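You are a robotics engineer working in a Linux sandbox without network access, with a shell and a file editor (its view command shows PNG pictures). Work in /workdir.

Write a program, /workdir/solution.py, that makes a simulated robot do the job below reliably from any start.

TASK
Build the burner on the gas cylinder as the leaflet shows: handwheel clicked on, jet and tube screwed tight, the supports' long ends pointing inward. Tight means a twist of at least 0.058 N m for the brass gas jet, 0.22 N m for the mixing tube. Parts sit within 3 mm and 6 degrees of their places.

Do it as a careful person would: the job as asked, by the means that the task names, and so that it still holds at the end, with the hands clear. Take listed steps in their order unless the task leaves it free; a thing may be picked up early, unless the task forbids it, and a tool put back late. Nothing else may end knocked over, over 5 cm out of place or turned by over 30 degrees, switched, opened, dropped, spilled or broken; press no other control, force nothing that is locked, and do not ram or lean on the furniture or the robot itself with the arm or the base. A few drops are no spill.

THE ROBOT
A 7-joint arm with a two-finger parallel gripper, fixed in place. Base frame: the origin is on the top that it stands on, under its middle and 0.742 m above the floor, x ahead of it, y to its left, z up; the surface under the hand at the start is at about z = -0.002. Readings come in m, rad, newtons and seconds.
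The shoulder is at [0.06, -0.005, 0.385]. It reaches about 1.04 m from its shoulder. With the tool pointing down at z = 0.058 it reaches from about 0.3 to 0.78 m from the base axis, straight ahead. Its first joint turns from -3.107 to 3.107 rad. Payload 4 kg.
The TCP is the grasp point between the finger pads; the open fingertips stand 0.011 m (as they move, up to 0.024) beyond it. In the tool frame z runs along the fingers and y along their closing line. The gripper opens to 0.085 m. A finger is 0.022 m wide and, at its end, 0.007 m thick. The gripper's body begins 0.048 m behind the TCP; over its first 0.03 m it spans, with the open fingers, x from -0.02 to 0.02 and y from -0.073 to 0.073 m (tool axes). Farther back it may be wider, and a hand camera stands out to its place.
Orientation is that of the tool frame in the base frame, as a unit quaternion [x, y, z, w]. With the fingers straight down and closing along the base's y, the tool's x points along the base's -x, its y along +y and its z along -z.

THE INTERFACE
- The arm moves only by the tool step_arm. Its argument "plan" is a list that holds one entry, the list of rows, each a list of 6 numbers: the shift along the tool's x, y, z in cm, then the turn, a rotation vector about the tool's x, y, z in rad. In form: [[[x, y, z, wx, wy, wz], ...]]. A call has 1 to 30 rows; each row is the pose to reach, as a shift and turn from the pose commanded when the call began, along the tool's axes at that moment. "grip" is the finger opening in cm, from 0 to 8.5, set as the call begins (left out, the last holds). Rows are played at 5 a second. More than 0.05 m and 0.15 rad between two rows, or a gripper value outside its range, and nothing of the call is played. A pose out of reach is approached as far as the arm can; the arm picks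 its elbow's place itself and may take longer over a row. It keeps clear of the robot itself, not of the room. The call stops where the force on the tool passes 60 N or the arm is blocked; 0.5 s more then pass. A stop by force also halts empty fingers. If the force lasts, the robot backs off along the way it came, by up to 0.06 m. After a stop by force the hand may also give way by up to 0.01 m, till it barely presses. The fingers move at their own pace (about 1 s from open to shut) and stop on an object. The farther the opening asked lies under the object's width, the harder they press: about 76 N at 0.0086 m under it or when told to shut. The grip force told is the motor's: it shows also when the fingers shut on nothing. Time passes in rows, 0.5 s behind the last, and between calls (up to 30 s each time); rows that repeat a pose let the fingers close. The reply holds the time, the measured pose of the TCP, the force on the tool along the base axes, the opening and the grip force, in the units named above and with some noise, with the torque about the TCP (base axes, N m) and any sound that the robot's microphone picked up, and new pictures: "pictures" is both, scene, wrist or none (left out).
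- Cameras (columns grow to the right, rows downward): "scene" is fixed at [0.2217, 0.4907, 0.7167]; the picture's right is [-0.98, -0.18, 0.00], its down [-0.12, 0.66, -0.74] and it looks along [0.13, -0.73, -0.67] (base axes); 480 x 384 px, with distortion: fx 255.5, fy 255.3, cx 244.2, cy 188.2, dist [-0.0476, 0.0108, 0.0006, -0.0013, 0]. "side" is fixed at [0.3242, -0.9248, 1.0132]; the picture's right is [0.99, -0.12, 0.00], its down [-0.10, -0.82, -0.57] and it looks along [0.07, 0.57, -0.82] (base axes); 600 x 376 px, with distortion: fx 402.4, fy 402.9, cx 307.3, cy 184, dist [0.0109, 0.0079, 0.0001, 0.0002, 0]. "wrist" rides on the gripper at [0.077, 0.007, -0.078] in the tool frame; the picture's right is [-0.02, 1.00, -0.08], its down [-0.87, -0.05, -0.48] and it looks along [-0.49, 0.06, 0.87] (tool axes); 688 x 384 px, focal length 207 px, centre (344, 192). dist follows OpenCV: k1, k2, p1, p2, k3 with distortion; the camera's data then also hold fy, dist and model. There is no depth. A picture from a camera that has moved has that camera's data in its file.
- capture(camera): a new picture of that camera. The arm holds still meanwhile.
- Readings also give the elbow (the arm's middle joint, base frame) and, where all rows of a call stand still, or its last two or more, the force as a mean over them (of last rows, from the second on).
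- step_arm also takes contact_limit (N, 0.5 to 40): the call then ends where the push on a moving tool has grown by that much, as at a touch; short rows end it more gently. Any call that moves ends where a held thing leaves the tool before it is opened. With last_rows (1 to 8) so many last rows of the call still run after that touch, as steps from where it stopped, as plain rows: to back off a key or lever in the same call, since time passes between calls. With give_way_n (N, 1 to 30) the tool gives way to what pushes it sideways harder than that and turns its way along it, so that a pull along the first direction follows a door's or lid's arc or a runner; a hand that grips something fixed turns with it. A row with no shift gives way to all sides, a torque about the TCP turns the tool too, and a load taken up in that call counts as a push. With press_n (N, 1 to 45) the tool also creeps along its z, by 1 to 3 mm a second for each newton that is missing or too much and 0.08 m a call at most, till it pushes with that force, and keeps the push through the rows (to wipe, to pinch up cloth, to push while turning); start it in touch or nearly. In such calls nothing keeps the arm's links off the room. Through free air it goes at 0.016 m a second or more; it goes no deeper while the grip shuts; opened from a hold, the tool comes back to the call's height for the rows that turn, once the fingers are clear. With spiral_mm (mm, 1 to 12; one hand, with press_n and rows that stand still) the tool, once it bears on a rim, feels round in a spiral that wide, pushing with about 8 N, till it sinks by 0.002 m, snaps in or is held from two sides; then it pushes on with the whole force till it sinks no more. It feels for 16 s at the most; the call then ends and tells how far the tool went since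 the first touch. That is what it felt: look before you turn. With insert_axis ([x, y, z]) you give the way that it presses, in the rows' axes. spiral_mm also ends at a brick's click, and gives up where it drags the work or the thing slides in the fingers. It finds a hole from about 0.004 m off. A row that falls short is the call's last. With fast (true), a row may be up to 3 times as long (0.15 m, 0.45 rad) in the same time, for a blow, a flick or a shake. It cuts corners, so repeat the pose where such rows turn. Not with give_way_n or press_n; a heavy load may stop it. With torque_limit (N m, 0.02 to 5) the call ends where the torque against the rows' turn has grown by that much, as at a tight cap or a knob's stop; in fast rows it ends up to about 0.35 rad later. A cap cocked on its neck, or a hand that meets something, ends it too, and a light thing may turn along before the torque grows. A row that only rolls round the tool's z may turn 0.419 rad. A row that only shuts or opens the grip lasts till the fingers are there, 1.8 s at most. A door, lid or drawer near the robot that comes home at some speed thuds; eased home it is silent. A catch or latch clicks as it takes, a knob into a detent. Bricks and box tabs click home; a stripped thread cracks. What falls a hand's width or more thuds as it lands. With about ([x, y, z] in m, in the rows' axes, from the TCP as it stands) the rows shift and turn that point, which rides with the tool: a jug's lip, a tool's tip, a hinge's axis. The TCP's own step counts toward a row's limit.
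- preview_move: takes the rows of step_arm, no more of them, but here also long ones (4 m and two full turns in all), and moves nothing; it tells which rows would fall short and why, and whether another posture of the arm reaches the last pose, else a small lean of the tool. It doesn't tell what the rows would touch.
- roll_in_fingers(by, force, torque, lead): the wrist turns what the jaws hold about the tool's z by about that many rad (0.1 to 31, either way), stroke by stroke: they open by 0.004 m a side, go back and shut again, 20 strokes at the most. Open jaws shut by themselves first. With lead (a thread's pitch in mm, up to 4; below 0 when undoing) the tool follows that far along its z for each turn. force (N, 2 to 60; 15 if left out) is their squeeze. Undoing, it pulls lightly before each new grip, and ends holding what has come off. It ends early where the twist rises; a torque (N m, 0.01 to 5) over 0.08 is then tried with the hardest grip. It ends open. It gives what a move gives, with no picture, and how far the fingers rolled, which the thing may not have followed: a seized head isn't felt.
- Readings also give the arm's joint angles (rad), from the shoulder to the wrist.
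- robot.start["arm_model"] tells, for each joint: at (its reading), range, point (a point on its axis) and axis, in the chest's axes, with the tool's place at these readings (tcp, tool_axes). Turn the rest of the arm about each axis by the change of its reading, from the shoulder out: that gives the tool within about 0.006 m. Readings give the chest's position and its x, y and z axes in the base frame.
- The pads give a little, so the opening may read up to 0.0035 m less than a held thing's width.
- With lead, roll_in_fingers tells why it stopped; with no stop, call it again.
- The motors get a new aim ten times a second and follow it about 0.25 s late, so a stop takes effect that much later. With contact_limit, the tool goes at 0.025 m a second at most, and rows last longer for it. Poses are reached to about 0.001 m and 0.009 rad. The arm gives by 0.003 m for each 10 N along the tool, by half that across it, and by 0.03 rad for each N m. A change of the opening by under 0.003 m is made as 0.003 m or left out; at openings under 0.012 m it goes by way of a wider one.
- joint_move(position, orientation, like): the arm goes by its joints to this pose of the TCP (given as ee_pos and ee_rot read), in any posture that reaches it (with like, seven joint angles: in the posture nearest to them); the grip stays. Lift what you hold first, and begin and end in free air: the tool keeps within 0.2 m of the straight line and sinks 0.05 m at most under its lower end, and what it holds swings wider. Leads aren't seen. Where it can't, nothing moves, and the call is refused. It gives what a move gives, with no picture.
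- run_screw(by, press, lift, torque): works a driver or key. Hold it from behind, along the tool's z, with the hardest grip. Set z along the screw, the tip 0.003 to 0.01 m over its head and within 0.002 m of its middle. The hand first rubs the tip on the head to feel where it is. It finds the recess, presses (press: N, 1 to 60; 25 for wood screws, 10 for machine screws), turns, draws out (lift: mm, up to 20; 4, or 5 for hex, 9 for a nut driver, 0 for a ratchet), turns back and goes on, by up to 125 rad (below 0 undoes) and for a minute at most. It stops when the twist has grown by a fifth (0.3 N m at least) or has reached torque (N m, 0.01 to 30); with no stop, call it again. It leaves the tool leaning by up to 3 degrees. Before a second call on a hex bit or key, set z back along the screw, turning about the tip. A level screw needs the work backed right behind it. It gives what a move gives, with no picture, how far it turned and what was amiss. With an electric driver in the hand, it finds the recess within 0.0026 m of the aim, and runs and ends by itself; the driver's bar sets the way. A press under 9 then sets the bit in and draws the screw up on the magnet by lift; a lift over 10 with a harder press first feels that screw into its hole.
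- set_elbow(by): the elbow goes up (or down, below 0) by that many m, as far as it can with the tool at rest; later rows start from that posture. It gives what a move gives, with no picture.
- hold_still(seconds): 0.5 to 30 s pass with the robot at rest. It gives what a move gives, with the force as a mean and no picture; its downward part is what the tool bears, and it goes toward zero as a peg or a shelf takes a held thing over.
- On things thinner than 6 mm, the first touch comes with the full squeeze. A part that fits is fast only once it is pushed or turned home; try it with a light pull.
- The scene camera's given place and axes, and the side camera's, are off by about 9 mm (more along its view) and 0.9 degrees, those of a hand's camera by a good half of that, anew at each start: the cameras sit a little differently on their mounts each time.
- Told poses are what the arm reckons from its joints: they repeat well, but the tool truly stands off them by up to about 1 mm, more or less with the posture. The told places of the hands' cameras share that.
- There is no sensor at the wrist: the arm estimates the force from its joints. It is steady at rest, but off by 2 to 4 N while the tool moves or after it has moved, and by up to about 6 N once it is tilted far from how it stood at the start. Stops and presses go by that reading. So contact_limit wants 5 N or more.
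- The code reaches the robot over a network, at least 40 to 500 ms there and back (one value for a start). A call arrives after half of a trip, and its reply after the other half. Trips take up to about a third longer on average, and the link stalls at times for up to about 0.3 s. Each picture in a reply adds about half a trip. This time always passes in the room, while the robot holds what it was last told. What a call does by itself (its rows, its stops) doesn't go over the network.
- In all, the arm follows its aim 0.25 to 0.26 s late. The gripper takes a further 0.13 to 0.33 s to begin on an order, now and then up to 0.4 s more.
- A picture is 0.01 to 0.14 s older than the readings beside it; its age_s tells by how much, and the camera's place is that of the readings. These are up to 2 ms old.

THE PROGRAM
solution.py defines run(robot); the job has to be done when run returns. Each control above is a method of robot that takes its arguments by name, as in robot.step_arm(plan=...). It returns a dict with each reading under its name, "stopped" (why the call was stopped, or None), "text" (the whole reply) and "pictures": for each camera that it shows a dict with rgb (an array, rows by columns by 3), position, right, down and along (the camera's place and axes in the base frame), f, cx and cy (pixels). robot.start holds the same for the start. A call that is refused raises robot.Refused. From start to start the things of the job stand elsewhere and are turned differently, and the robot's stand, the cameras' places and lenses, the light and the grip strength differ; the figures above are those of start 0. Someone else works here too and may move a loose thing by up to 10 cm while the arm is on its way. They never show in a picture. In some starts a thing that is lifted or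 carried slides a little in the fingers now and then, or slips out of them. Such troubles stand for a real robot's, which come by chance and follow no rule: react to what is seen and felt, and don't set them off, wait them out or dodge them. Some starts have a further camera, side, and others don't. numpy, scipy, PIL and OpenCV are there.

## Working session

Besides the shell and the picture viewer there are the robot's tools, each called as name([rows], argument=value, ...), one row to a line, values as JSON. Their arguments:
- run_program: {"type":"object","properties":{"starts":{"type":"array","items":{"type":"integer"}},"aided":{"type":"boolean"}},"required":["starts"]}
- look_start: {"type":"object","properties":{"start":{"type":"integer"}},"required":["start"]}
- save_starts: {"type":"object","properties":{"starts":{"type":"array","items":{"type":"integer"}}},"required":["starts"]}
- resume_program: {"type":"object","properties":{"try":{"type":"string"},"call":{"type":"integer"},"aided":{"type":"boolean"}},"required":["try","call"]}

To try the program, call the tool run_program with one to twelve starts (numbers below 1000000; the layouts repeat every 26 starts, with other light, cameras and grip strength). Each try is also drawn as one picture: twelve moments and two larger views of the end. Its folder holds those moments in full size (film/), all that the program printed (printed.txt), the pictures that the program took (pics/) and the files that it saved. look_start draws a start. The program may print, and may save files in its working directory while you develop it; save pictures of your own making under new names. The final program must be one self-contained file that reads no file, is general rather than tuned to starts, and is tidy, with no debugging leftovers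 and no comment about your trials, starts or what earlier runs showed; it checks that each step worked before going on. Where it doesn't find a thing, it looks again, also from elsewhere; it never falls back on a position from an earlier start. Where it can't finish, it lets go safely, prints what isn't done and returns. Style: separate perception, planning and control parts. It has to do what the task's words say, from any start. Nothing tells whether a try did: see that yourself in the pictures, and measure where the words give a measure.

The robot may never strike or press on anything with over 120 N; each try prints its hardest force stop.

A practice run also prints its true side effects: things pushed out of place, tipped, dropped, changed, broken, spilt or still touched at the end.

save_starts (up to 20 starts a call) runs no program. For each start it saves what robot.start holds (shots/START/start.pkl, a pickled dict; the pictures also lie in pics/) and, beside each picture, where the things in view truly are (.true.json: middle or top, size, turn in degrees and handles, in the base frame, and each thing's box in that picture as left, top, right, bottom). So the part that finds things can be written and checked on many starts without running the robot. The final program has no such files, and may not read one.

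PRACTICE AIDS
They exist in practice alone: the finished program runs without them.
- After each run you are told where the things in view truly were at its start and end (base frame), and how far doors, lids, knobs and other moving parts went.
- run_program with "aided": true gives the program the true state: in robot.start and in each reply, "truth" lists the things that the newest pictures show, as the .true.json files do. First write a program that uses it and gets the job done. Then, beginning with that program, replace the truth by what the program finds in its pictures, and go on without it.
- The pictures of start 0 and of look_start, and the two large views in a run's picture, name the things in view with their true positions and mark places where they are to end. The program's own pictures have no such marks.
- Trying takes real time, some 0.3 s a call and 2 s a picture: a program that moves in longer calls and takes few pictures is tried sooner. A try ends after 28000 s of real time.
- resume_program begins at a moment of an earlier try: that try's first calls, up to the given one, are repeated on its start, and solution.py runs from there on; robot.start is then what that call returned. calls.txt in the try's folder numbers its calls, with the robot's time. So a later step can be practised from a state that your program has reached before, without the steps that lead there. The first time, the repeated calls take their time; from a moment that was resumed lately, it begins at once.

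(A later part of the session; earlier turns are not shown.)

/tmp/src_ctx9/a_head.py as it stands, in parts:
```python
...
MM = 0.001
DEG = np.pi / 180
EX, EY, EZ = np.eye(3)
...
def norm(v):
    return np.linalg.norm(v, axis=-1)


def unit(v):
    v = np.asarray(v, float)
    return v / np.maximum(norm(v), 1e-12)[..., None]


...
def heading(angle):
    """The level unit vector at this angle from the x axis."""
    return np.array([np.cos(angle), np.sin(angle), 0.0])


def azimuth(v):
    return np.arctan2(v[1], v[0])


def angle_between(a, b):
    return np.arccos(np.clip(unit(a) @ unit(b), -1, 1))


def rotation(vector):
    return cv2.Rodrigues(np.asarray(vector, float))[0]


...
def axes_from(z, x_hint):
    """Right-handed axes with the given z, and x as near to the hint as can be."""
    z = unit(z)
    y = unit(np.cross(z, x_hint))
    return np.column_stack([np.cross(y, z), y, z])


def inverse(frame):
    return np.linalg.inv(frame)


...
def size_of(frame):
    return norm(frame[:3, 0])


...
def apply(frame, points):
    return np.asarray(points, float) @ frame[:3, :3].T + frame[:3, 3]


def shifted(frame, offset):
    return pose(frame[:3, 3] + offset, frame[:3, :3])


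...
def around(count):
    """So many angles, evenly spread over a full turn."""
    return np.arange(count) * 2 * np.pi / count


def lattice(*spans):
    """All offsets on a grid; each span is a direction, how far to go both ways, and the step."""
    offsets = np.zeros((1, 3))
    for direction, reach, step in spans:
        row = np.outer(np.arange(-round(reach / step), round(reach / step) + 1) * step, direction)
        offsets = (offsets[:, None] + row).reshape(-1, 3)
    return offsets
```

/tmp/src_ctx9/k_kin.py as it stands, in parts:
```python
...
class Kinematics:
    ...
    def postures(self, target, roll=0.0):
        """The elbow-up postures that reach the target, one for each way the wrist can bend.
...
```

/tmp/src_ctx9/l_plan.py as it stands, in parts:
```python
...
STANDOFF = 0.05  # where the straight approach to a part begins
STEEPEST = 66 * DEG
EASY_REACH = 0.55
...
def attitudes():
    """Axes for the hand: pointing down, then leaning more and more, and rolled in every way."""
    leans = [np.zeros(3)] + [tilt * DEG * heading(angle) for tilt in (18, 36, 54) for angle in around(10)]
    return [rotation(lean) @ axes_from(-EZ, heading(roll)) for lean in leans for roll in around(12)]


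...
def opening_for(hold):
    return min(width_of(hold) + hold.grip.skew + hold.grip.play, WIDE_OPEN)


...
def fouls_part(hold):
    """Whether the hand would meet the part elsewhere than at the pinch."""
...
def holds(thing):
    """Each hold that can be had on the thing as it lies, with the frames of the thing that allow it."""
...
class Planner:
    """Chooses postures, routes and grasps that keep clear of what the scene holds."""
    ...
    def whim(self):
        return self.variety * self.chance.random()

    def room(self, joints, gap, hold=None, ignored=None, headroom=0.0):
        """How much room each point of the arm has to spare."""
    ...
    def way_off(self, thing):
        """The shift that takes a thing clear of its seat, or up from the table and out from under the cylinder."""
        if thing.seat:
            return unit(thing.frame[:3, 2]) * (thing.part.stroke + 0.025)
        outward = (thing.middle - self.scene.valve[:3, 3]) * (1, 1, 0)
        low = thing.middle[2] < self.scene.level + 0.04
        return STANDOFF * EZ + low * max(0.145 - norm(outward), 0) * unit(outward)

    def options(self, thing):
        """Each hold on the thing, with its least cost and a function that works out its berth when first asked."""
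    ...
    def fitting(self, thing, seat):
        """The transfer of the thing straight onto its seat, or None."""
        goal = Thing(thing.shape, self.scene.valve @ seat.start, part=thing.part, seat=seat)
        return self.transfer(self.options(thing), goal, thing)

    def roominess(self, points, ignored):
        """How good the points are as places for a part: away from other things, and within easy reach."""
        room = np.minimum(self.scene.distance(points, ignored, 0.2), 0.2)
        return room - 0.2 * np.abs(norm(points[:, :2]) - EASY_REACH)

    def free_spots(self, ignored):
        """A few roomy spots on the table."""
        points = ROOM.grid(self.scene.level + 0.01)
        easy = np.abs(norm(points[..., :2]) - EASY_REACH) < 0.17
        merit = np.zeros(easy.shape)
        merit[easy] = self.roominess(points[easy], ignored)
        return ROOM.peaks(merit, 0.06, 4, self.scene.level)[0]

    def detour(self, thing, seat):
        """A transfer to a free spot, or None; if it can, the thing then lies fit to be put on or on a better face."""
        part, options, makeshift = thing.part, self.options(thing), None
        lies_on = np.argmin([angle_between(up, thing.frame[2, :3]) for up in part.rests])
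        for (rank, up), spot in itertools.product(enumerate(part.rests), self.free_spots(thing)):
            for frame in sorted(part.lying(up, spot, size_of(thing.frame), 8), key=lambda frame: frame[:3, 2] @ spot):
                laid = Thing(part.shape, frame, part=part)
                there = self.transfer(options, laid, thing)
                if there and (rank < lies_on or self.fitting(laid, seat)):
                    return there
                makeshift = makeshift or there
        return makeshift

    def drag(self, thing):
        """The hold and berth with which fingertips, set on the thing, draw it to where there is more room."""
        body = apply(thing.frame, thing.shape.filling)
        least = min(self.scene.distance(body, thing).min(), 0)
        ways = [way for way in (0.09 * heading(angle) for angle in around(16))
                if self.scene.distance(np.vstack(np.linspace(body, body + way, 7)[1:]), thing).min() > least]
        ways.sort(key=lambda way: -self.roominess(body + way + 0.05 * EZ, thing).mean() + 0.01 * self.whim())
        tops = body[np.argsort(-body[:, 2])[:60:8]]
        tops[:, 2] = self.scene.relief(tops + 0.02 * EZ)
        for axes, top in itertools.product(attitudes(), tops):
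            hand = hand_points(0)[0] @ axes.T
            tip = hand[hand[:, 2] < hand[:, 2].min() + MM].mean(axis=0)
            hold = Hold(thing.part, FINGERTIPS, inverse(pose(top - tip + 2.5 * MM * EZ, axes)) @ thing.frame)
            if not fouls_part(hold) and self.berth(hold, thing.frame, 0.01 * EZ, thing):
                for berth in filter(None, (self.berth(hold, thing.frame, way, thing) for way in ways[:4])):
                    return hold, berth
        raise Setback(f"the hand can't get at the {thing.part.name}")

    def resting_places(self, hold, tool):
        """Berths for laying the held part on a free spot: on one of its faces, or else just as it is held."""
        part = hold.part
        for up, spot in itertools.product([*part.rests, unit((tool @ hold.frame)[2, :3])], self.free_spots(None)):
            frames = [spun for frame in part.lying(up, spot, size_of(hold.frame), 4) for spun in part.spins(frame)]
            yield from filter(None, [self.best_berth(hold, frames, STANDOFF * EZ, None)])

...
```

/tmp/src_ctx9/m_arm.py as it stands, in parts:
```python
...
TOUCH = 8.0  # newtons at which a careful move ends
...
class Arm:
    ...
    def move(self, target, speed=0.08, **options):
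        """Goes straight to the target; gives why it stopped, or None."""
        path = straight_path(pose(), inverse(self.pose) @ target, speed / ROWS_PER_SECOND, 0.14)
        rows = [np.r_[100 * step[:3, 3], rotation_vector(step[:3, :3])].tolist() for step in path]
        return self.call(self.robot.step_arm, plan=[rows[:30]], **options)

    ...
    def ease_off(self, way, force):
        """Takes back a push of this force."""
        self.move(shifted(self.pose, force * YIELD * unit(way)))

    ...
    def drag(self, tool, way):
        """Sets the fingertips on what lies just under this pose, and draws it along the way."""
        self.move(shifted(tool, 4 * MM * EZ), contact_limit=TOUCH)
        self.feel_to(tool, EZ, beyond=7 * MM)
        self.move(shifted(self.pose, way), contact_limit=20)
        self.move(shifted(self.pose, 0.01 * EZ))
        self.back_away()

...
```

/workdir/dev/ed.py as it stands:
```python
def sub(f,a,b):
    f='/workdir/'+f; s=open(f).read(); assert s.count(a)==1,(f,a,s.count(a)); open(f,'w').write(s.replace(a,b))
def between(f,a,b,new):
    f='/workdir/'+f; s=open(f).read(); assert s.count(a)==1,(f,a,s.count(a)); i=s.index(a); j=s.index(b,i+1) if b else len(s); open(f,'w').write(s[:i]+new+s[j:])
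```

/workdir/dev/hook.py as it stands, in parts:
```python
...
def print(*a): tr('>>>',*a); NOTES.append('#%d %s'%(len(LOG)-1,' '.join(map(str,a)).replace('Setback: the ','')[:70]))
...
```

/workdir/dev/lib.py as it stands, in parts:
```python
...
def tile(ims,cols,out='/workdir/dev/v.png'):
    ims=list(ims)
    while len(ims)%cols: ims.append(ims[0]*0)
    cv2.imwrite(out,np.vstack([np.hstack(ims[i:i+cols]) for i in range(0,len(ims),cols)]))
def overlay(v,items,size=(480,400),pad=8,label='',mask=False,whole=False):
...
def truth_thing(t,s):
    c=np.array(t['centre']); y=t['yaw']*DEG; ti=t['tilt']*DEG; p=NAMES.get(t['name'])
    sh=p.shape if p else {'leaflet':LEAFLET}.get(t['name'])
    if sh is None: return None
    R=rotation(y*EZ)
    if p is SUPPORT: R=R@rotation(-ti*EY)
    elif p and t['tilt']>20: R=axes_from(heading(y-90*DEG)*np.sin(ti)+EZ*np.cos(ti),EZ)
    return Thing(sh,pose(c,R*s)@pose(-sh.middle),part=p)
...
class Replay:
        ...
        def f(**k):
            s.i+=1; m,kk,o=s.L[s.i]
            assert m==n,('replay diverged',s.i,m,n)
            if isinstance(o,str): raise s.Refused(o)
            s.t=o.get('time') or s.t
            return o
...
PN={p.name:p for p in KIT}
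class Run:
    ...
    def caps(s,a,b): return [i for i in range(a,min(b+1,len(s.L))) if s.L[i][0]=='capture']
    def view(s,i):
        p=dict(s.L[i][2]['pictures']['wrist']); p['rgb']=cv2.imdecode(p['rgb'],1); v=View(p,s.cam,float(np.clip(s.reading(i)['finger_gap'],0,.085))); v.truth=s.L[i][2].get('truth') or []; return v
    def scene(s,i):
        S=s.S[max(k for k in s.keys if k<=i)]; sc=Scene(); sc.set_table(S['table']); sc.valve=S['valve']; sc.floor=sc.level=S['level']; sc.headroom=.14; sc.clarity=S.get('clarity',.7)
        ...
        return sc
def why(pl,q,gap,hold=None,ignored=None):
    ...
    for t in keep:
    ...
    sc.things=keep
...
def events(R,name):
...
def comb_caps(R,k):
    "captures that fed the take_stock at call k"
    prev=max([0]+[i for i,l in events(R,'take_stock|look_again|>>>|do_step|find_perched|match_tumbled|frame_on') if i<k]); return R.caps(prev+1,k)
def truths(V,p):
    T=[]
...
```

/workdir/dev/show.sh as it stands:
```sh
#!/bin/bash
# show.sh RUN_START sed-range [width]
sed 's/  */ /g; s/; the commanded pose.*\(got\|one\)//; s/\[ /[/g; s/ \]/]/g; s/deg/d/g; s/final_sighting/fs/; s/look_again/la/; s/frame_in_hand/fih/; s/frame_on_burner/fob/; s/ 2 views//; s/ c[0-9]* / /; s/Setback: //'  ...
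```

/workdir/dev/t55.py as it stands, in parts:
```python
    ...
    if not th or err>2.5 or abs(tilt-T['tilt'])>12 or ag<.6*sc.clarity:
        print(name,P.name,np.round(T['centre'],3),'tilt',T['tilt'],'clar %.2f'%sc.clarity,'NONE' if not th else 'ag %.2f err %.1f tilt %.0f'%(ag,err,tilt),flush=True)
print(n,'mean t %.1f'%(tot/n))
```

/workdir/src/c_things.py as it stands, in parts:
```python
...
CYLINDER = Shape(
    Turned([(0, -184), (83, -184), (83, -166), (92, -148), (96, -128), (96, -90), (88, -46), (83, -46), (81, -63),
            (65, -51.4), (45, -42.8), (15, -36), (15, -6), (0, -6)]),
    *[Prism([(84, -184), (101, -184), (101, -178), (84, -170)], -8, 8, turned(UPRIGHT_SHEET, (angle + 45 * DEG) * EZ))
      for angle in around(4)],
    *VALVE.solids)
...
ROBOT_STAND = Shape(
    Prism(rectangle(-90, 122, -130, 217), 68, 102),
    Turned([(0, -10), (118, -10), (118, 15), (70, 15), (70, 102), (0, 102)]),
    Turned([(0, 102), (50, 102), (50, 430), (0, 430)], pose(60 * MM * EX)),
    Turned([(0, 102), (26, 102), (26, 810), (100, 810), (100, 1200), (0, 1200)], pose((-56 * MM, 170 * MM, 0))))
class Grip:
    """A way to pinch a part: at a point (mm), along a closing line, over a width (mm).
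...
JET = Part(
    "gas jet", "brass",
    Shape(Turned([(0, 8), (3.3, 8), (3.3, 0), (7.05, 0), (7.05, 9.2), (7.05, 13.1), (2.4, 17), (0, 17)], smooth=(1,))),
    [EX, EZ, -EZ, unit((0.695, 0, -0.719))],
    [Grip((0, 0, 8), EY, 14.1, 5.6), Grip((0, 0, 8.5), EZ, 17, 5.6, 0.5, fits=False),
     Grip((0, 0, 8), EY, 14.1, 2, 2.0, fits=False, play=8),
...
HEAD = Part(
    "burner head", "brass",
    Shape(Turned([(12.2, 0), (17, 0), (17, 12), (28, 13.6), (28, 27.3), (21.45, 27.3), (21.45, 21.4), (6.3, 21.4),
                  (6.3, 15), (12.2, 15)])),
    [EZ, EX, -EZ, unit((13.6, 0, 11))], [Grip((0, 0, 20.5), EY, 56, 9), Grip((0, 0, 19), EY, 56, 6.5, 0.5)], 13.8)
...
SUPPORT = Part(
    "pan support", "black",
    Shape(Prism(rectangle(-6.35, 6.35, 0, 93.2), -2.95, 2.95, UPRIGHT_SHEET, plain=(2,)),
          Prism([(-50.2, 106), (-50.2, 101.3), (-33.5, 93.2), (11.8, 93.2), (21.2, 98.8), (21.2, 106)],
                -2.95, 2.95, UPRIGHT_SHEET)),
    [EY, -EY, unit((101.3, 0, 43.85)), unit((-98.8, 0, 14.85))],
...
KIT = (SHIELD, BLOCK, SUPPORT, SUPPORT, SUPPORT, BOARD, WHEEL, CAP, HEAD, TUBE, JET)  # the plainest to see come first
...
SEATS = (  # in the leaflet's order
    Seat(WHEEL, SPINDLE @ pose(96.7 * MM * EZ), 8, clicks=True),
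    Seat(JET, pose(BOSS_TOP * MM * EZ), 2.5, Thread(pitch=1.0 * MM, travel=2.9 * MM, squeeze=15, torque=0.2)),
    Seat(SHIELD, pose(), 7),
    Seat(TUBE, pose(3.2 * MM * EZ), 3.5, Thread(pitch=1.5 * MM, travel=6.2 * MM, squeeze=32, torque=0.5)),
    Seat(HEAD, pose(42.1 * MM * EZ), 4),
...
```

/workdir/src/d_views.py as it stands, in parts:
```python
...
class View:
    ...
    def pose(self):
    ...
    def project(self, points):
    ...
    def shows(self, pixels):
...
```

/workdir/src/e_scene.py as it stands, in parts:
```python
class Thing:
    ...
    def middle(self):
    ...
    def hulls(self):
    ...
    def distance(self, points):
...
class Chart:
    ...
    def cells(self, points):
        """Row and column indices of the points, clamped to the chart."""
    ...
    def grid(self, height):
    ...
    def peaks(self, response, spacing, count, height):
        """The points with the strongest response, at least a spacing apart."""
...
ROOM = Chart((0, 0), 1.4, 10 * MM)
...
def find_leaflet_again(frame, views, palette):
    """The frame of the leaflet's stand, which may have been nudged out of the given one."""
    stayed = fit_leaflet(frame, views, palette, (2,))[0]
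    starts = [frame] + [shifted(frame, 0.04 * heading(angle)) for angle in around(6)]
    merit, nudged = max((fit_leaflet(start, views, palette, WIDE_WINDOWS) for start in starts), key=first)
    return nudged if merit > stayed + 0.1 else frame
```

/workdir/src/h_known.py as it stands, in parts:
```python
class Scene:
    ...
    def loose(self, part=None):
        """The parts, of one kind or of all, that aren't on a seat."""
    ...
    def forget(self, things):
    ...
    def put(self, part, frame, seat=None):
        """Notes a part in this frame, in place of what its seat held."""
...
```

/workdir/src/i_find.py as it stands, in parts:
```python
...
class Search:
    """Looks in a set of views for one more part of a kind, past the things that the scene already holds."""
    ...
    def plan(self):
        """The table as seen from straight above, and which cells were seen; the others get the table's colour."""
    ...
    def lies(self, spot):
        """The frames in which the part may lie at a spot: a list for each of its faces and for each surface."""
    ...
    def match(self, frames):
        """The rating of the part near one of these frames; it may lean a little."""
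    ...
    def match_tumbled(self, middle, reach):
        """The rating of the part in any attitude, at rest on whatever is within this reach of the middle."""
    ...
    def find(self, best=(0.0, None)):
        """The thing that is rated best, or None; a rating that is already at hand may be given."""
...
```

```bash
cd /workdir/dev && cat b2.sh; (python t74.py 028_110 028_106 028_108 028_109 > /tmp/o1 2>&1 & python t74.py 027_105 027_107 026_101 025_99 > /tmp/o2 2>&1; wait; cat /tmp/o1 /tmp/o2); cat t64.py t65.py t63.py
```

```text
#!/bin/bash
# b2.sh script args: runs both halves
export OMP_NUM_THREADS=1 OPENBLAS_NUM_THREADS=1; s=$1; shift
python $s 0 "$@" > /tmp/o0 2>&1 & python $s 1 "$@" > /tmp/o1 2>&1; wait; cat /tmp/o0 /tmp/o1 | sort | cut -c1-200
028_110 1020 10 old [  7. -18.   5.] -4 new [-1. -0.  9.] -0 1.06 t2
028_110 1185 11 old [  7. -18.   5.] -4 new [ 1.  1. 14.] -0 1.06 t2
028_106 1099 12 old [15. 19.  4.] -5 new [1. 0. 3.] -0 0.94 t1
028_106 1188 13 old [-13.  15.   4.] 4 new [ 1. -2.  4.] 0 0.95 t1
028_108 1090 10 old [ 0. -2.  4.] -0 new same 0.95 t2
028_108 1231 12 old [ -8. -73.   4.] -14 new [ -5. -25.   1.] -9 0.95 t2
028_109 1162 13 old [-0.  3. -2.] 0 new [-1.  2.  5.] 0 0.99 t2
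028_109 1234 12 old [-0.  3. -2.] 0 new [-1.  1.  4.] 0 0.99 t2
027_105 893 10 old [-1.  1.  3.] 0 new same 1.06 t1
027_105 944 14 old [-1.  1.  3.] 0 new same 1.06 t2
027_107 732 12 old [ 1. -2.  3.] -0 new same 0.99 t2
027_107 804 13 old [ 1. -2.  3.] -0 new same 0.99 t2
026_101 75 11 old [-3. -1.  3.] -0 new same 1.01 t1
026_101 415 13 old [-3. -1.  3.] -0 new same 1.01 t2
025_99 182 13 old [-1. -3.  4.] -1 new same 0.92 t2
025_99 432 12 old [-1. -3.  4.] -1 new same 0.92 t2
from lib import *
n=0; ims=[]
for f in sorted(glob.glob(f'../runs/{sys.argv[2]}/states.pkl')):
    R=Run(f.split('/')[2]); done=[]
    for key,val in R.S.items():
        if not (isinstance(key,tuple) and key[0]=='perch'): continue
        k=key[1]; P=PN[val[0]]; caps=R.caps(0,k)[-val[2]:]
        tag=(P.name,tuple(val[1][:3,3].round(2)))
        if done.count(tag)>=2: continue
        done.append(tag); n+=1
        if n%2!=int(sys.argv[1]): continue
        sc=R.scene(k); V=[R.view(i) for i in caps]; t0=time.time(); s=Search(sc,V,P,True); m,th=s.match_tumbled(val[1][:3,3],.09)
        T=[t for t in truths(V,P) if norm((t['centre']-val[1][:3,3])[:2])<.11 and not any(norm(x.middle-t['centre'])<.01 for x in sc.all(P))]
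        print(R.d[4:],k,P.name,len(V),'z%.2f'%val[1][2,3],'merit %.2f'%m,th and 'ag %.2f/%.2f %s'%(agreement(P.shape,th.frame,V),sc.clarity,th.middle),'true',[(np.round(t['centre'],3),t['tilt']) for t in T],'%.0fs'%(time.time()-t0),flush=True)
from lib import *
ims=[]
for a in sys.argv[1:]:
    d,k=a.split(':'); k=int(k); R=Run(d); val=R.S['perch',k]; P=PN[val[0]]; V=[R.view(i) for i in R.caps(0,k)[-val[2]:]]; sc=R.scene(k); sc.forget(sc.loose(P))
    T=min(truths(V,P),key=lambda t:norm(t['centre']-val[1][:3,3])+any(norm(x.middle-t['centre'])<.01 for x in sc.all(P))); tt=truth_thing(T,size_of(sc.valve))
    s=Search(sc,V,P,True); m,th=s.match_tumbled(tt.middle,.02); print(a,T['centre'],T['tilt'],m,th and th.middle,'dist',np.percentile(sc.distance(apply(tt.frame,P.shape.filling)),(0,20,40,60))/MM,apply(inverse(sc.valve),tt.middle))
    ims+=[overlay(v,[(P.shape,tt.frame)]+[(P.shape,x.frame) for x in [th] if x],(300,240),pad=30,label=a) for v in V]
tile(ims,4)
from lib import *
for R,sc,pl,th,seat in mc_cases(f'/tmp/{sys.argv[2]}{sys.argv[1]}.pk'):
    t0=time.time(); ok=any(b() for _,h,b in pl.options(th)); t1=time.time()
    if ok and len(sys.argv)<4: continue
    try: h,b=pl.drag(th); r='drag tilt %.0f way %s'%(angle_between((b.frame@inverse(h.frame))[:3,2],-EZ)/DEG,b.way[:2].round(2)); pl.route(R.q(0),b.free,0,None); th.frame=shifted(th.frame,b.way); r+=' then %s'%any(b() for _,h,b in pl.options(th))
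    except Setback as e: r=str(e)
    print(R.d[1:].replace('start',''),th.middle.round(2),ok,r,'%.0f %.0f'%(t1-t0,time.time()-t1),flush=True)
```

```bash
cd /workdir/dev && python - <<'E'
from ed import *
sub('src/e_scene.py','''    starts = [frame] + [shifted(frame, 0.04 * heading(angle)) for angle in around(6)]
''','''    starts = [frame @ pose(offset, rotation(angle * DEG * EZ))
              for offset in lattice((EX, 0.04, 0.04), (EY, 0.05, 0.05)) for angle in (-12, 0, 12)]
''')
E
cat > t75.py <<'E'
from lib import *
# t75.py RUN:call:part : why the comb missed it
ims=[]
for a in sys.argv[1:]:
    d,k,pn=a.split(':'); R=Run(d); P=[p for p in KIT if pn in p.name][0]; k=min(i for i,l in events(R,'take_stock') if i>=int(k)); ks=comb_caps(R,k); V=[R.view(i) for i in ks]
    sc=R.scene(k); sc.things[2].frame=find_leaflet_again(sc.things[2].frame,V,sc.palette); sc.forget(sc.loose(P)); T=truths(V,P)[0]; tt=truth_thing(T,size_of(sc.valve))
    s=Search(sc,V,P); rgb,seen=s.plan(); resp={JET:s.specks,SUPPORT:s.strokes}.get(P,s.patches)(rgb,seen); r,c=s.chart.cells(tt.middle)
    print(a,k,T['centre'],T['tilt'],'resp %.2f max %.2f'%(resp[r-6:r+7,c-6:c+7].max(),resp.max()),'shown',[round(float(v.shows(v.project(apply(tt.frame,P.shape.filling))).mean()),1) for v in s.views],'match',[round(float(s.match(l)[0]),2) for l in s.lies(tt.middle)],'found',(f:=s.find()) and f.middle)
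    ims.append(cv2.resize(rgb[r-60:r+60,c-60:c+60,::-1],(300,300)))
    for v in sorted(s.views,key=lambda v:-v.shows(v.project(apply(tt.frame,P.shape.filling))).mean())[:3]: ims.append(overlay(v,[(P.shape,tt.frame)],(300,300),pad=40,mask=True))
tile(ims,4)
E
python t75.py 028_110:763:head 028_110:1000:head
```

```text
028_110:763:head 791 [0.294, 0.384, 0.013] 51 resp 0.48 max 0.48 shown [0.0, 0.0, 0.1, 0.0, 0.4, 0.2, 0.0, 0.0, 0.0, 1.0, 0.0] match [0.39, 0.46, 0.37, 0.62] found [0.293 0.384 0.015]
028_110:1000:head 1020 [0.294, 0.384, 0.013] 51 resp 0.50 max 0.50 shown [0.0, 0.2, 0.0, 0.0, 1.0, 0.0, 0.0, 0.0, 0.0, 0.0] match [0.49, 0.45, 0.45, 0.61] found [0.293 0.384 0.015]
```

View /workdir/dev/v.png

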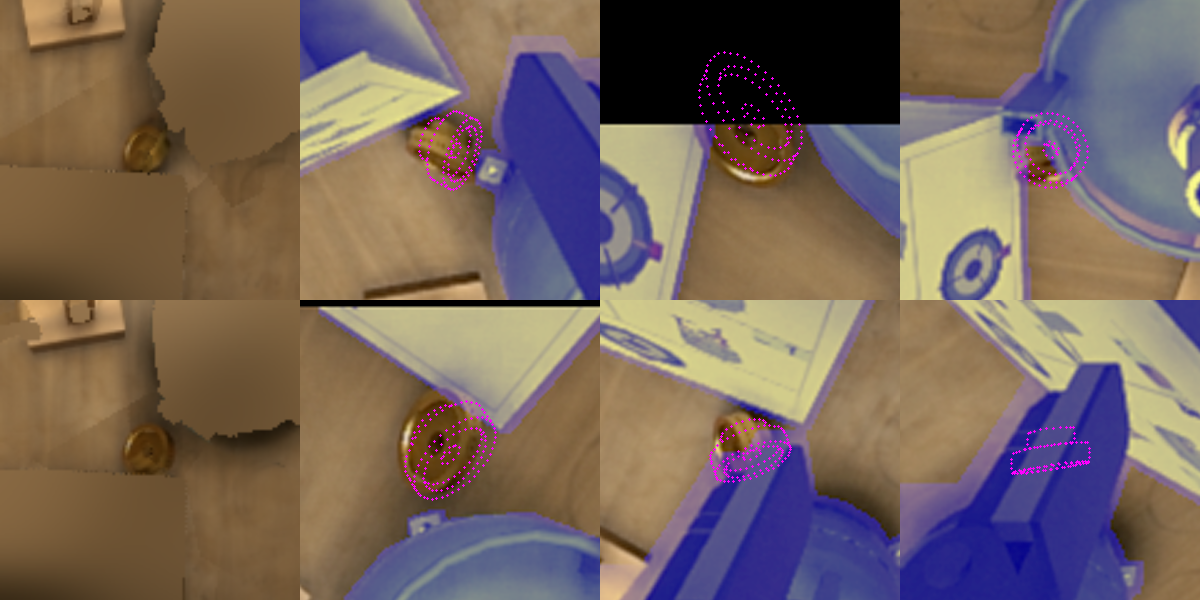

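```bash
cd /workdir/dev && ./show.sh 028_110 p 400 | awk '{k=substr($1,2)+0} k>=763&&k<=910' | sed 's/take_stock.*\(hea\[[^]]*\]\).*/stock \1/' | cut -c1-150; python pw.py 028_110:793 028_110:795 028_110:797 028_110:822 028_110:825 028_110:827
```

```text
#763 t2708 >>> INJ the burner head dropped at r 0.09 z 0.31.
#791 t2776 stock hea[0.18 0.59]
#799 t2833 match_tumbled burner head r0.02 z0.02 merit 0.00/0.67 None
#799 t2833 la burner head NONE
#823 t2876 stock hea[0.29 0.38]
#831 t2932 match_tumbled burner head r0.02 z0.01 merit 0.00/0.67 None
#831 t2932 la burner head ag 0.49 at [0.189 0.254 0.02] moved [-102.9 -130.8 4.9] 36.2d err [-104.5 -130.3 6.9] 110.0d
#841 t2963 match_tumbled pan support r0.03 z0.06 merit 0.26/0.67 at [0.188 0.16 0.011] err [0.1 19.3 -44.7] 113.7d
#841 t2963 match_tumbled pan support r0.03 z0.06 merit 0.28/0.67 at [0.191 0.178 0.03] err [-6.8 -18.1 -26.4] 119.5d
#841 t2963 match_tumbled burner head r0.02 z0.02 merit 0.00/0.67 None
#841 t2963 la burner head NONE
#849 t3007 match_tumbled burner head r0.09 z0.01 merit 0.16/0.67 at [0.596 0.47 0.022] err [302.3 85.8 8.8] 150.2d
#860 t3041 match_tumbled burner head r0.09 z0.01 merit 0.21/0.67 at [0.255 0.249 0.033] err [-39.4 -135.1 20.] 88.3d
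#868 t3066 match_tumbled burner head r0.09 z0.01 merit 0.21/0.67 at [0.579 0.263 0.03] err [284.6 -120.8 17.5] 82.5d
#874 t3082 match_tumbled burner head r0.09 z0.25 merit 0.30/0.67 at [0.386 0.24 0.187] err [92.4 -143.8 174.4] 72.7d
#880 t3103 match_tumbled burner head r0.05 z0.14 merit 0.28/0.67 at [0.368 0.21 0.179] err [74.4 -174. 166.4] 155.2d
#887 t3122 match_tumbled burner head r0.05 z0.14 merit 0.20/0.67 at [0.399 0.241 0.179] err [105.1 -143.1 165.9] 160.3d
#893 t3134 match_tumbled burner head r0.05 z0.14 merit 0.18/0.67 at [0.414 0.287 0.193] err [119.6 -97.2 179.6] 86.1d
#900 t3150 match_tumbled burner head r0.05 z0.14 merit 0.23/0.67 at [0.309 0.373 0.038] err [15.3 -10.8 25.5] 115.2d
#907 t3164 match_tumbled burner head r0.05 z0.14 merit 0.18/0.67 at [0.358 0.227 0.17] err [63.5 -157. 157.2] 134.0d
#907 t3164 >>> the burner head wasn't found.
```

View /workdir/dev/v.png

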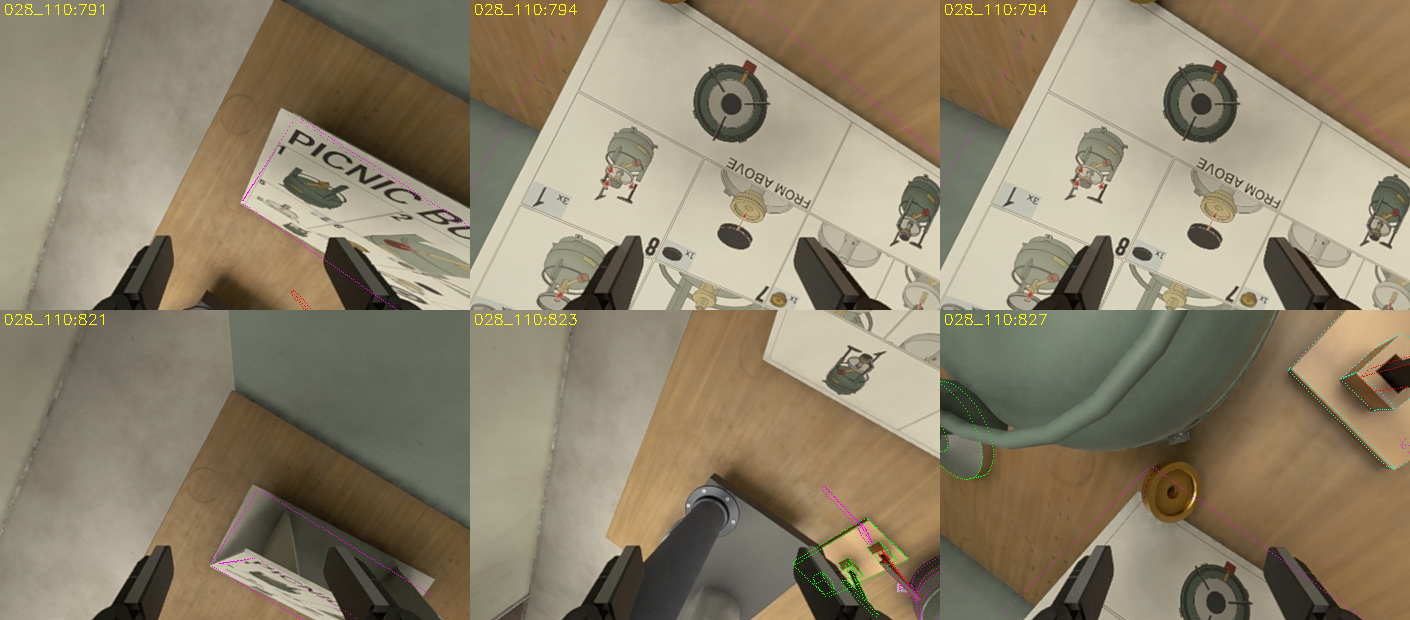

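```bash
cd /workdir/dev && python - <<'E'
from ed import *
between('src/l_plan.py','''        ways = [way for way in (0.09''','''        for axes, top in itertools.product(attitudes(), tops):''','''        ways = [way for way in (length * heading(angle) for length in (0.09, 0.04) for angle in around(16))
                if self.scene.distance(np.vstack(np.linspace(body, body + way, 7)[1:]), thing).min() > least]
        ways.sort(key=lambda way: -self.roominess(body + way + 0.05 * EZ, thing).mean() + 0.01 * self.whim())
        columns = body[np.argsort(-body[:, 2])[::8], None] + lattice((EZ, 0.06, 0.5 * MM))
        tops = [column[thing.distance(column) < 0][-1] for column in columns]
''')
sub('src/l_plan.py','for way in ways[:4])','for way in ways[:8])')
between('src/l_plan.py','''    def free_spots(self, ignored):''','''    def detour(''','''    def free_spots(self, near, ignored):
        """A few spots on the table: the nearest one with room enough, then the roomiest."""
        points = ROOM.grid(self.scene.level)
        easy = np.abs(norm(points[..., :2]) - EASY_REACH) < 0.17
        merit = np.zeros(easy.shape)
        merit[easy] = self.roominess(points[easy] + 0.01 * EZ, ignored)
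        nearest = sorted(points[merit > 0.1], key=lambda point: norm(point - near))[:1]
        return [*nearest, *ROOM.peaks(merit, 0.06, 4, self.scene.level)[0]]

''')
sub('src/l_plan.py','self.free_spots(thing)):','self.free_spots(thing.middle, thing)):')
sub('src/l_plan.py','''        part = hold.part
        for up, spot in itertools.product([*part.rests, unit((tool @ hold.frame)[2, :3])], self.free_spots(None)):''','''        part, spots = hold.part, self.free_spots(tool[:3, 3], None)
        for up, spot in itertools.product([*part.rests, unit((tool @ hold.frame)[2, :3])], spots):''')
E
python t27.py 028_109:841:4 028_110:1204:7 028_108:1314:7 028_108:1338:8; sed -i 's/for tilt in (18, 36, 54) for/for tilt in (18, 36, 54, 72) for/; s/^STEEPEST = 66/STEEPEST = 78/' ../src/l_plan.py; echo; python t27.py 028_109:841:4 028_110:1204:7 028_108:1314:7 028_108:1338:8; python pw.py 028_109:838 028_109:841 028_109:848 028_108:1314 028_108:1338 028_108:1243
```

```text
028_109:841:4 [0.084 0.157 0.008] None | None the hand can't get at the burner head t 3.4 3.6 12.8
028_110:1204:7 [0.082 0.304 0.017] None | g2 cost 2.5 2.5 tilts [31, 9] drag tilt 0 way [ 0.04 -0.02] t 1.4 13.2 0.2
028_110:1204:7 [0.285 0.294 0.004] None | None the hand can't get at the pan support t 0.5 4.9 56.9
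028_108:1314:7 [ 0.392  0.109 -0.001] None | None the hand can't get at the pan support t 0.7 5.3 47.8
028_108:1314:7 [0.39  0.106 0.012] None | g8 cost 4.7 3.7 tilts [0, 0] drag tilt 0 way [ 0.03 -0.03] t 1.1 11.9 0.3
028_108:1338:8 [ 0.392  0.109 -0.001] None | None drag tilt 18 way [ 0.03 -0.03] t 0.7 5.0 3.4
028_108:1338:8 [ 0.645 -0.101  0.023] None | g0 cost 0.4 0.4 tilts [0, 0] drag tilt 0 way [0.08 0.03] t 0.4 3.9 0.2

028_109:841:4 [0.084 0.157 0.008] None | None the hand can't get at the burner head t 4.1 4.5 20.4
028_110:1204:7 [0.082 0.304 0.017] None | g2 cost 2.5 2.5 tilts [31, 9] drag tilt 0 way [ 0.04 -0.02] t 1.5 14.0 0.2
028_110:1204:7 [0.285 0.294 0.004] None | None the hand can't get at the pan support t 0.5 5.2 75.2
028_108:1314:7 [ 0.392  0.109 -0.001] None | None the hand can't get at the pan support t 0.7 5.6 63.0
028_108:1314:7 [0.39  0.106 0.012] None | g8 cost 4.7 3.7 tilts [0, 0] drag tilt 0 way [ 0.03 -0.03] t 1.2 11.7 0.3
028_108:1338:8 [ 0.392  0.109 -0.001] None | None drag tilt 18 way [ 0.03 -0.03] t 0.7 5.1 3.5
028_108:1338:8 [ 0.645 -0.101  0.023] None | g0 cost 0.4 0.4 tilts [0, 0] drag tilt 0 way [0.08 0.03] t 0.4 4.2 0.2
```

View /workdir/dev/v.png

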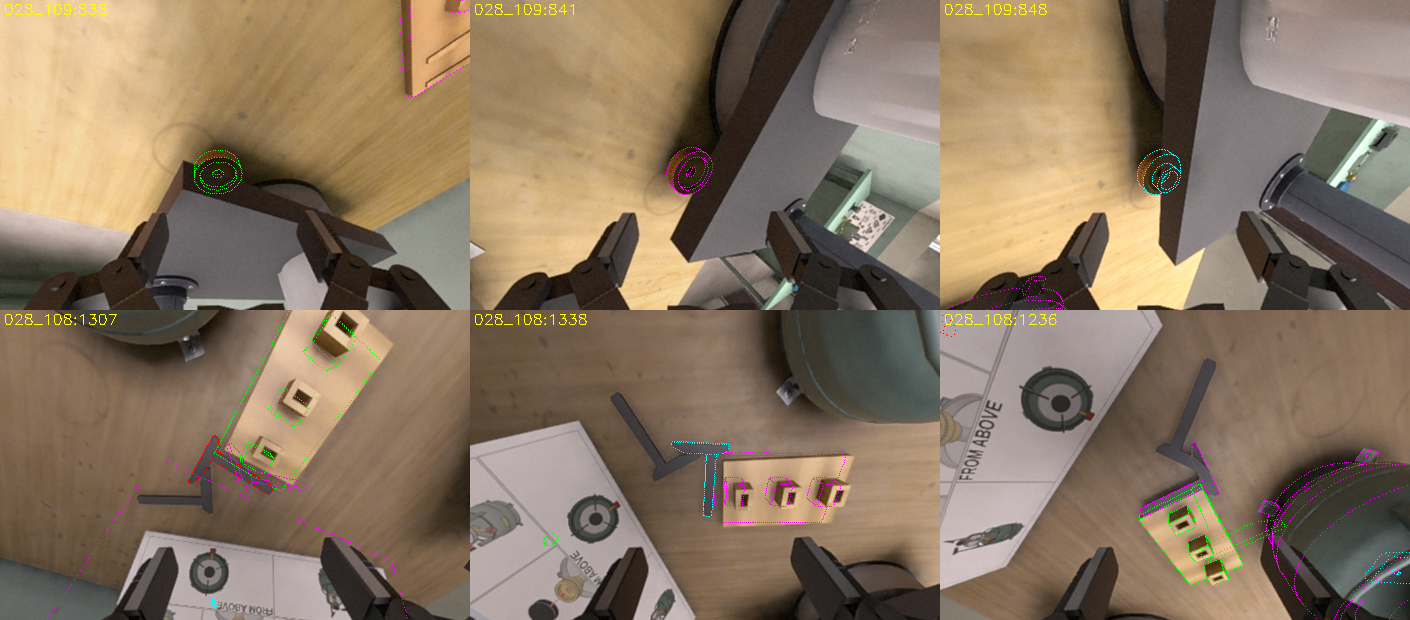

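```bash
cd /workdir/dev && cat > q.py <<'E'
from lib import *
R=Run('028_109'); sc=R.scene(841); pl=Planner(R.kin,sc); th=sc.loose(HEAD)[0]
print([(t.part.name if t.part else '',t.middle.round(2)) for t in sc.things], sc.level, sc.bounds.round(2).tolist())
rows=[]
for hold,frames in holds(th):
    if fouls_part(hold): continue
    for f in frames:
        tool=f@inverse(hold.frame)
        for q in R.kin.postures(tool): rows.append((pl.room(q,opening_for(hold),None,th).min(),tool,q,hold))
rows.sort(key=first,reverse=True); print(len(rows))
for r,tool,q,hold in rows[:8]: print('tilt %.0f az %.0f'%(angle_between(tool[:3,2],-EZ)/DEG,azimuth(-tool[:3,2])/DEG),why(pl,q,opening_for(hold),None,th))
for k in R.caps(0,40):
    for t in R.L[k][2].get('truth') or []:
        if 'head' in t['name']: print(k,t['centre'],end=' ')
print([ (t['name'],t['centre']) for t in R.L[0][2].get('truth') or [] if 'head' in t['name']])
E
python q.py
```

```text
[('', array([-0.02,  0.07,  0.6 ])), ('', array([0.32, 0.34, 0.1 ])), ('', array([0.6 , 0.57, 0.12])), ('handwheel', array([0.22, 0.35, 0.16])), ('wind shield', array([0.33, 0.34, 0.2 ])), ('slotted block', array([0.35, 0.58, 0.01])), ('pan support', array([0.3 , 0.61, 0.06])), ('pan support', array([0.41, 0.58, 0.06])), ('pan support', array([0.35, 0.59, 0.06])), ('parts board', array([0.32, 0.07, 0.01])), ('burner cap', array([0.49, 0.19, 0.  ])), ('mixing tube', array([0.33, 0.34, 0.22])), ('burner head', array([0.08, 0.16, 0.01]))] -0.006160213974875123 [[-0.09, -0.28], [0.75, -0.31], [0.8, 0.96], [-0.04, 1.0], [-0.11, 0.0]]
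1368
tilt 63 az 0 2.2 hand[ 20. -10. -51.] stand
tilt 63 az 0 2.2 hand[ 20. -10. -51.] stand
tilt 63 az 0 2.2 hand[ 20. -10. -51.] stand
tilt 63 az 0 2.2 hand[ 20. -10. -51.] stand
tilt 63 az 0 2.0 hand[ 20. -20. -48.] stand
tilt 63 az 0 2.0 hand[ 20. -20. -48.] stand
tilt 63 az 0 2.0 hand[ 20. -20. -48.] stand
tilt 63 az 0 2.0 hand[ 20. -20. -48.] stand
1 [0.085, 0.157, 0.008] 3 [0.085, 0.157, 0.008] 5 [0.085, 0.157, 0.008] 7 [0.085, 0.157, 0.008] 9 [0.085, 0.157, 0.008] 11 [0.085, 0.157, 0.008] 13 [0.085, 0.157, 0.008] 15 [0.085, 0.157, 0.008] 18 [0.085, 0.157, 0.008] 20 [0.085, 0.157, 0.008] 23 [0.085, 0.157, 0.008] 25 [0.085, 0.157, 0.008] 27 [0.085, 0.157, 0.008] 29 [0.085, 0.157, 0.008] 31 [0.085, 0.157, 0.008] 33 [0.085, 0.157, 0.008] 35 [0.085, 0.157, 0.008] 37 [0.085, 0.157, 0.008] 39 [0.085, 0.157, 0.008] [('brass burner head', [0.085, 0.157, 0.008])]
```

```bash
cd /workdir/dev && sed -i 's/for tilt in (18, 36, 54, 72) for/for tilt in (18, 36, 54) for/; s/^STEEPEST = 78/STEEPEST = 74/' ../src/l_plan.py && python - <<'E'
from ed import *
sub('src/l_plan.py','''or up from the table and out from under the cylinder."""''','''or up from the table and out from under what overhangs it."""''')
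sub('src/l_plan.py','''        outward = (thing.middle - self.scene.valve''','''        if ROBOT_STAND.distance(np.vstack(thing.hulls()) + STANDOFF * EZ).min() < 0.01:
            return 0.02 * EZ + 0.11 * unit(thing.middle * (1, 1, 0))
        outward = (thing.middle - self.scene.valve''')
E
python t27.py 028_109:841:4; cat > q.py <<'E'
from lib import *
R=Run('028_110'); sc=R.scene(1204); pl=Planner(R.kin,sc); th=sc.loose(SUPPORT)[1]; sc.forget(sc.loose(SUPPORT)[:1])
V=[R.view(i) for i in comb_caps(R,1185)]; sc.things[2].frame=find_leaflet_again(sc.things[2].frame,V,sc.palette)
print([(t.part.name if t.part else '',t.middle.round(2)) for t in sc.things if norm(t.middle-th.middle)<.2])
print(pl.detour(th,SEATS[7]) is not None)
body=apply(th.frame,th.shape.filling); print([(t.part and t.part.name,round(t.distance(body).min()*1000,1)) for t in sc.things if t.distance(body).min()<.03])
least=min(sc.distance(body,th).min(),0)
print([(round(a/DEG),round(1000*sc.distance(np.vstack(np.linspace(body,body+.04*heading(a),7)[1:]),th).min())) for a in around(16)])
t=time.time(); h,b=pl.drag(th); print(b.way,angle_between((b.frame@inverse(h.frame))[:3,2],-EZ)/DEG,time.time()-t)
E
python q.py 2>&1 | tail -5
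```

```text
028_109:841:4 [0.084 0.157 0.008] g1 cost 5.1 4.2 tilts [72, 72] | False  t 4.9 0.0 0.0
[('', array([0.38, 0.27, 0.09])), ('slotted block', array([0.21, 0.19, 0.01])), ('pan support', array([0.29, 0.29, 0.  ]))]
False
[(None, np.float64(8.7)), ('slotted block', np.float64(0.5)), ('pan support', np.float64(-2.9))]
[(0, -18), (22, -20), (45, -18), (68, -16), (90, 0), (112, 0), (135, 0), (158, 0), (180, -6), (202, -6), (225, -7), (247, -7), (270, -2), (292, -3), (315, -8), (337, -11)]
[-0.028  0.028  0.   ] 17.999999999999986 14.444690465927124
```

```bash
cd /workdir/dev && python - <<'E'
from ed import *
sub('src/m_arm.py','''        self.move(shifted(self.pose, way), contact_limit=20)
''','''        self.ease_off(-EZ, TOUCH / 2)
        self.move(shifted(self.pose, way - 0.5 * MM * EZ), contact_limit=20)
''')
E
cat > t64.py <<'E'
from lib import *
n=0
def say(r): return 'None' if r is None else 'g%d tilts %s'%(r.hold.part.grips.index(r.hold.grip),[round(angle_between((b.frame@inverse(r.hold.frame))[:3,2],-EZ)/DEG) for b in (r.pick,r.place)])
for f in sorted(glob.glob(f'../runs/{sys.argv[2]}/states.pkl')):
    R=Run(f.split('/')[2])
    for key,val in R.S.items():
        if not (isinstance(key,tuple) and key[0]=='perch' and sys.argv[3] in val[0]): continue
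        k=key[1]; P=PN[val[0]]; caps=R.caps(0,k)[-val[2]:]; m=val[1][:3,3]; n+=1
        if n%2!=int(sys.argv[1]): continue
        sc=R.scene(k); sc.forget(sc.loose(P)); V=[R.view(i) for i in caps]; t0=time.time(); reach=.05 if .1<m[2]<.2 else .09; merit,th=Search(sc,V,P,False).match_tumbled(m,reach)
        T=truths(V,P); d=norm((T[0]['centre']-m)[:2]) if T else 9; err=th and T and norm(th.middle-T[0]['centre'])/MM; s=''
        if th and T and err<5: sc.things.append(th); pl=Planner(R.kin,sc); seat=[s for s in SEATS if s.part is P][0]; tf=pl.fitting(th,seat); s=say(tf)+('' if tf else ' / '+say(pl.detour(th,seat)))
        if d<reach or merit>.36: print(R.d[4:],k,len(V),'z%.2f'%m[2],'in' if d<reach else 'out','merit %.2f'%merit,'err %.1f'%(err or 99),(apply(inverse(sc.valve),th.middle)/MM).round(),s,flush=True)
E
./b2.sh t64.py "02[78]*" jet
```

```text
Still running in the background as job /tmp/bash_jobs.1000/7cc8a3813d26 (pid 13227).
```

```bash
cat /tmp/bash_jobs.1000/7cc8a3813d26/stdout | cut -c6-110
```

```text
104 236 4 z0.18 out merit 0.41 err 321.2 [ 4.  1. 22.] 
104 244 4 z-0.00 in merit 0.66 err 0.8 [-148.  205. -174.] None / g0 tilts [9, 9]
104 290 4 z0.18 out merit 0.41 err 321.3 [ 5. -1. 20.] 
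104 298 4 z-0.00 in merit 0.57 err 2.0 [-148.  204. -175.] None / g2 tilts [40, 9]
104 338 4 z0.18 out merit 0.43 err 322.9 [ 3. -0. 25.] 
106 187 4 z0.18 out merit 0.36 err 273.2 [-3. -6. 23.] 
106 340 4 z0.18 out merit 0.39 err 269.0 [-1. -2. 22.] 
108 202 4 z0.17 out merit 0.37 err 349.4 [ 3.  0. 24.] 
108 333 4 z0.17 out merit 0.40 err 1204.7 [ 7.  3. 23.] 
108 448 3 z0.26 in merit 0.61 err 1.1 [-32.  63. -49.] None / g2 tilts [22, 45]
108 515 3 z0.26 in merit 0.61 err 0.9 [-32.  62. -48.] None / g2 tilts [26, 36]
108 595 3 z0.26 in merit 0.56 err 0.9 [-32.  66. -48.] None / g2 tilts [21, 45]
108 607 3 z0.14 out merit 0.56 err 0.7 [-31.  66. -48.] None / g2 tilts [17, 18]
108 613 3 z0.14 in merit 0.52 err 2.9 [-32.  66. -46.] None / g2 tilts [35, 9]
109 255 3 z0.27 in merit 0.46 err 1.9 [ -2.  74. -46.] None / g2 tilts [37, 18]
109 269 3 z0.15 in merit 0.57 err 0.9 [ -2.  74. -48.] None / None
109 382 3 z0.27 in merit 0.50 err 2.0 [ -2.  75. -49.] None / None
109 394 3 z0.15 in merit 0.56 err 0.9 [ -2.  74. -48.] None / None
109 403 3 z0.15 out merit 0.41 err 15.2 [-14.  68. -40.] 
109 475 3 z0.27 in merit 0.47 err 2.5 [ -5.  74. -47.] None / g2 tilts [24, 27]
109 487 3 z0.15 in merit 0.55 err 0.7 [ -3.  74. -47.] None / None
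109 579 3 z0.27 in merit 0.48 err 1.8 [ -2.  75. -48.] None / g2 tilts [28, 63]
109 591 3 z0.15 in merit 0.46 err 1.9 [ -2.  75. -49.] None / None
```

```bash
cd /workdir/dev && cat > t76.py <<'E'
from lib import *
R=Run('028_109'); rng=np.random.default_rng(int(sys.argv[1])); base=list(JET.grips)
extra=[Grip((0,0,z),EY,14.1,r,2.5,fits=False,play=6) for z,r in ((3,2),(12,2),(8,1))]+[Grip((0,0,8.5),EZ,17,2,2.5,fits=False,play=6)]+[Grip((0,0,7),EY+s*EZ,14.1,2,3,fits=False,skew=5,play=4) for s in (.5,1.2)]
JET.grips=base+extra
for n in range(9):
    sc=R.scene(269); sc.forget(sc.loose(JET)); az=rng.uniform(0,2*np.pi); yaw=rng.uniform(0,2*np.pi)
    nrm=np.sin(33*DEG)*heading(az)+np.cos(33*DEG)*EZ; A=axes_from(nrm,EZ); z=A@heading(yaw)
    for r in np.arange(80,50,-.5):
        c=r*MM*heading(az)+(-95+59*np.sqrt(1-((r-3.8)/96)**2)+6)*MM*EZ; F=pose(c,axes_from(z,nrm))@pose(-JET.shape.middle)
        if CYLINDER.distance(apply(F,JET.shape.corners)).min()>-.8*MM: break
    th=sc.put(JET,sc.valve@F); pl=Planner(R.kin,sc); t=time.time()
    C=collections.Counter(JET.grips.index(h.grip) for _,h,b in pl.options(th) if b())
    print('az %3.0f yaw %3.0f r %.0f'%(az/DEG,yaw/DEG,r),dict(C),'%.0fs'%(time.time()-t),flush=True)
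E
./b2.sh t76.py
```

```text
az  15 yaw   6 r 72 {} 44s
az  48 yaw 145 r 75 {} 48s
az  52 yaw 342 r 72 {} 44s
az 109 yaw 163 r 74 {3: 2, 7: 26, 11: 20} 45s
az 112 yaw 152 r 75 {7: 4, 11: 24} 46s
az 119 yaw 284 r 74 {} 47s
az 184 yaw 342 r 72 {} 49s
az 196 yaw 337 r 72 {} 47s
az 198 yaw  10 r 72 {} 49s
az 218 yaw 263 r 76 {} 48s
az 229 yaw  97 r 76 {} 46s
az 263 yaw  63 r 73 {12: 2} 54s
az 271 yaw 194 r 74 {7: 8, 11: 2} 57s
az 293 yaw 329 r 72 {} 54s
az 294 yaw   1 r 72 {} 53s
az 298 yaw 147 r 68 {} 52s
az 309 yaw  12 r 72 {} 55s
az 311 yaw 195 r 74 {} 57s
```

```bash
cd /workdir/dev && python - <<'E'
from ed import *
between('dev/t76.py','extra=[','for n in range(9)','''JET.grips=[Grip((0,0,7.5),rotation(a*DEG*EX)@EY,14.1,r,2,fits=False,skew=min(a/4,5),play=5) for r in (2.5,1.2) for a in range(0,91,10)]
''')
sub('dev/t76.py','''    print('az''','''    if not C:
        rows=[(pl.room(q,opening_for(h),None,th).min(),q,h) for h,fs in holds(th) for f in fs if abs((f@inverse(h.frame))[:3,1]@sc.valve[:3,:3]@heading(az))<.15 for q in R.kin.postures(f@inverse(h.frame))[:1]]; _,q,h=max(rows,key=first); C={why(pl,q,opening_for(h),None,th):0}
    print('az''')
sub('dev/t76.py','range(9)','range(6)')
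E
./b2.sh t76.py
```

```text
az  15 yaw   6 r 72 {'-1.7 hand[ 0. 17. 24.] cyl': 0} 67s
az  52 yaw 342 r 72 {'-3.1 hand[-11.  11.   3.] cyl': 0} 69s
az 112 yaw 152 r 75 {2: 6, 3: 20, 12: 24, 13: 25, 14: 4} 71s
az 184 yaw 342 r 72 {'0.2 hand[ 11. -12. -18.] cyl': 0} 77s
az 196 yaw 337 r 72 {'-3.9 hand[ 8. 26. 21.] cyl': 0} 83s
az 198 yaw  10 r 72 {'-3.6 hand[-8. 28. 21.] cyl': 0} 82s
az 218 yaw 263 r 76 {8: 16, 17: 2, 18: 32, 19: 48} 87s
az 229 yaw  97 r 76 {7: 2, 8: 19, 17: 10, 18: 57, 19: 32} 81s
az 271 yaw 194 r 74 {1: 2, 2: 2, 11: 2, 12: 2} 88s
az 293 yaw 329 r 72 {'-2.3 hand[-8. 12. 10.] cyl': 0} 89s
az 294 yaw   1 r 72 {'-1.7 hand[-8. 28. 10.] cyl': 0} 86s
az 298 yaw 147 r 68 {'2.6 hand[-11.  12.   3.] cyl': 0} 89s
```

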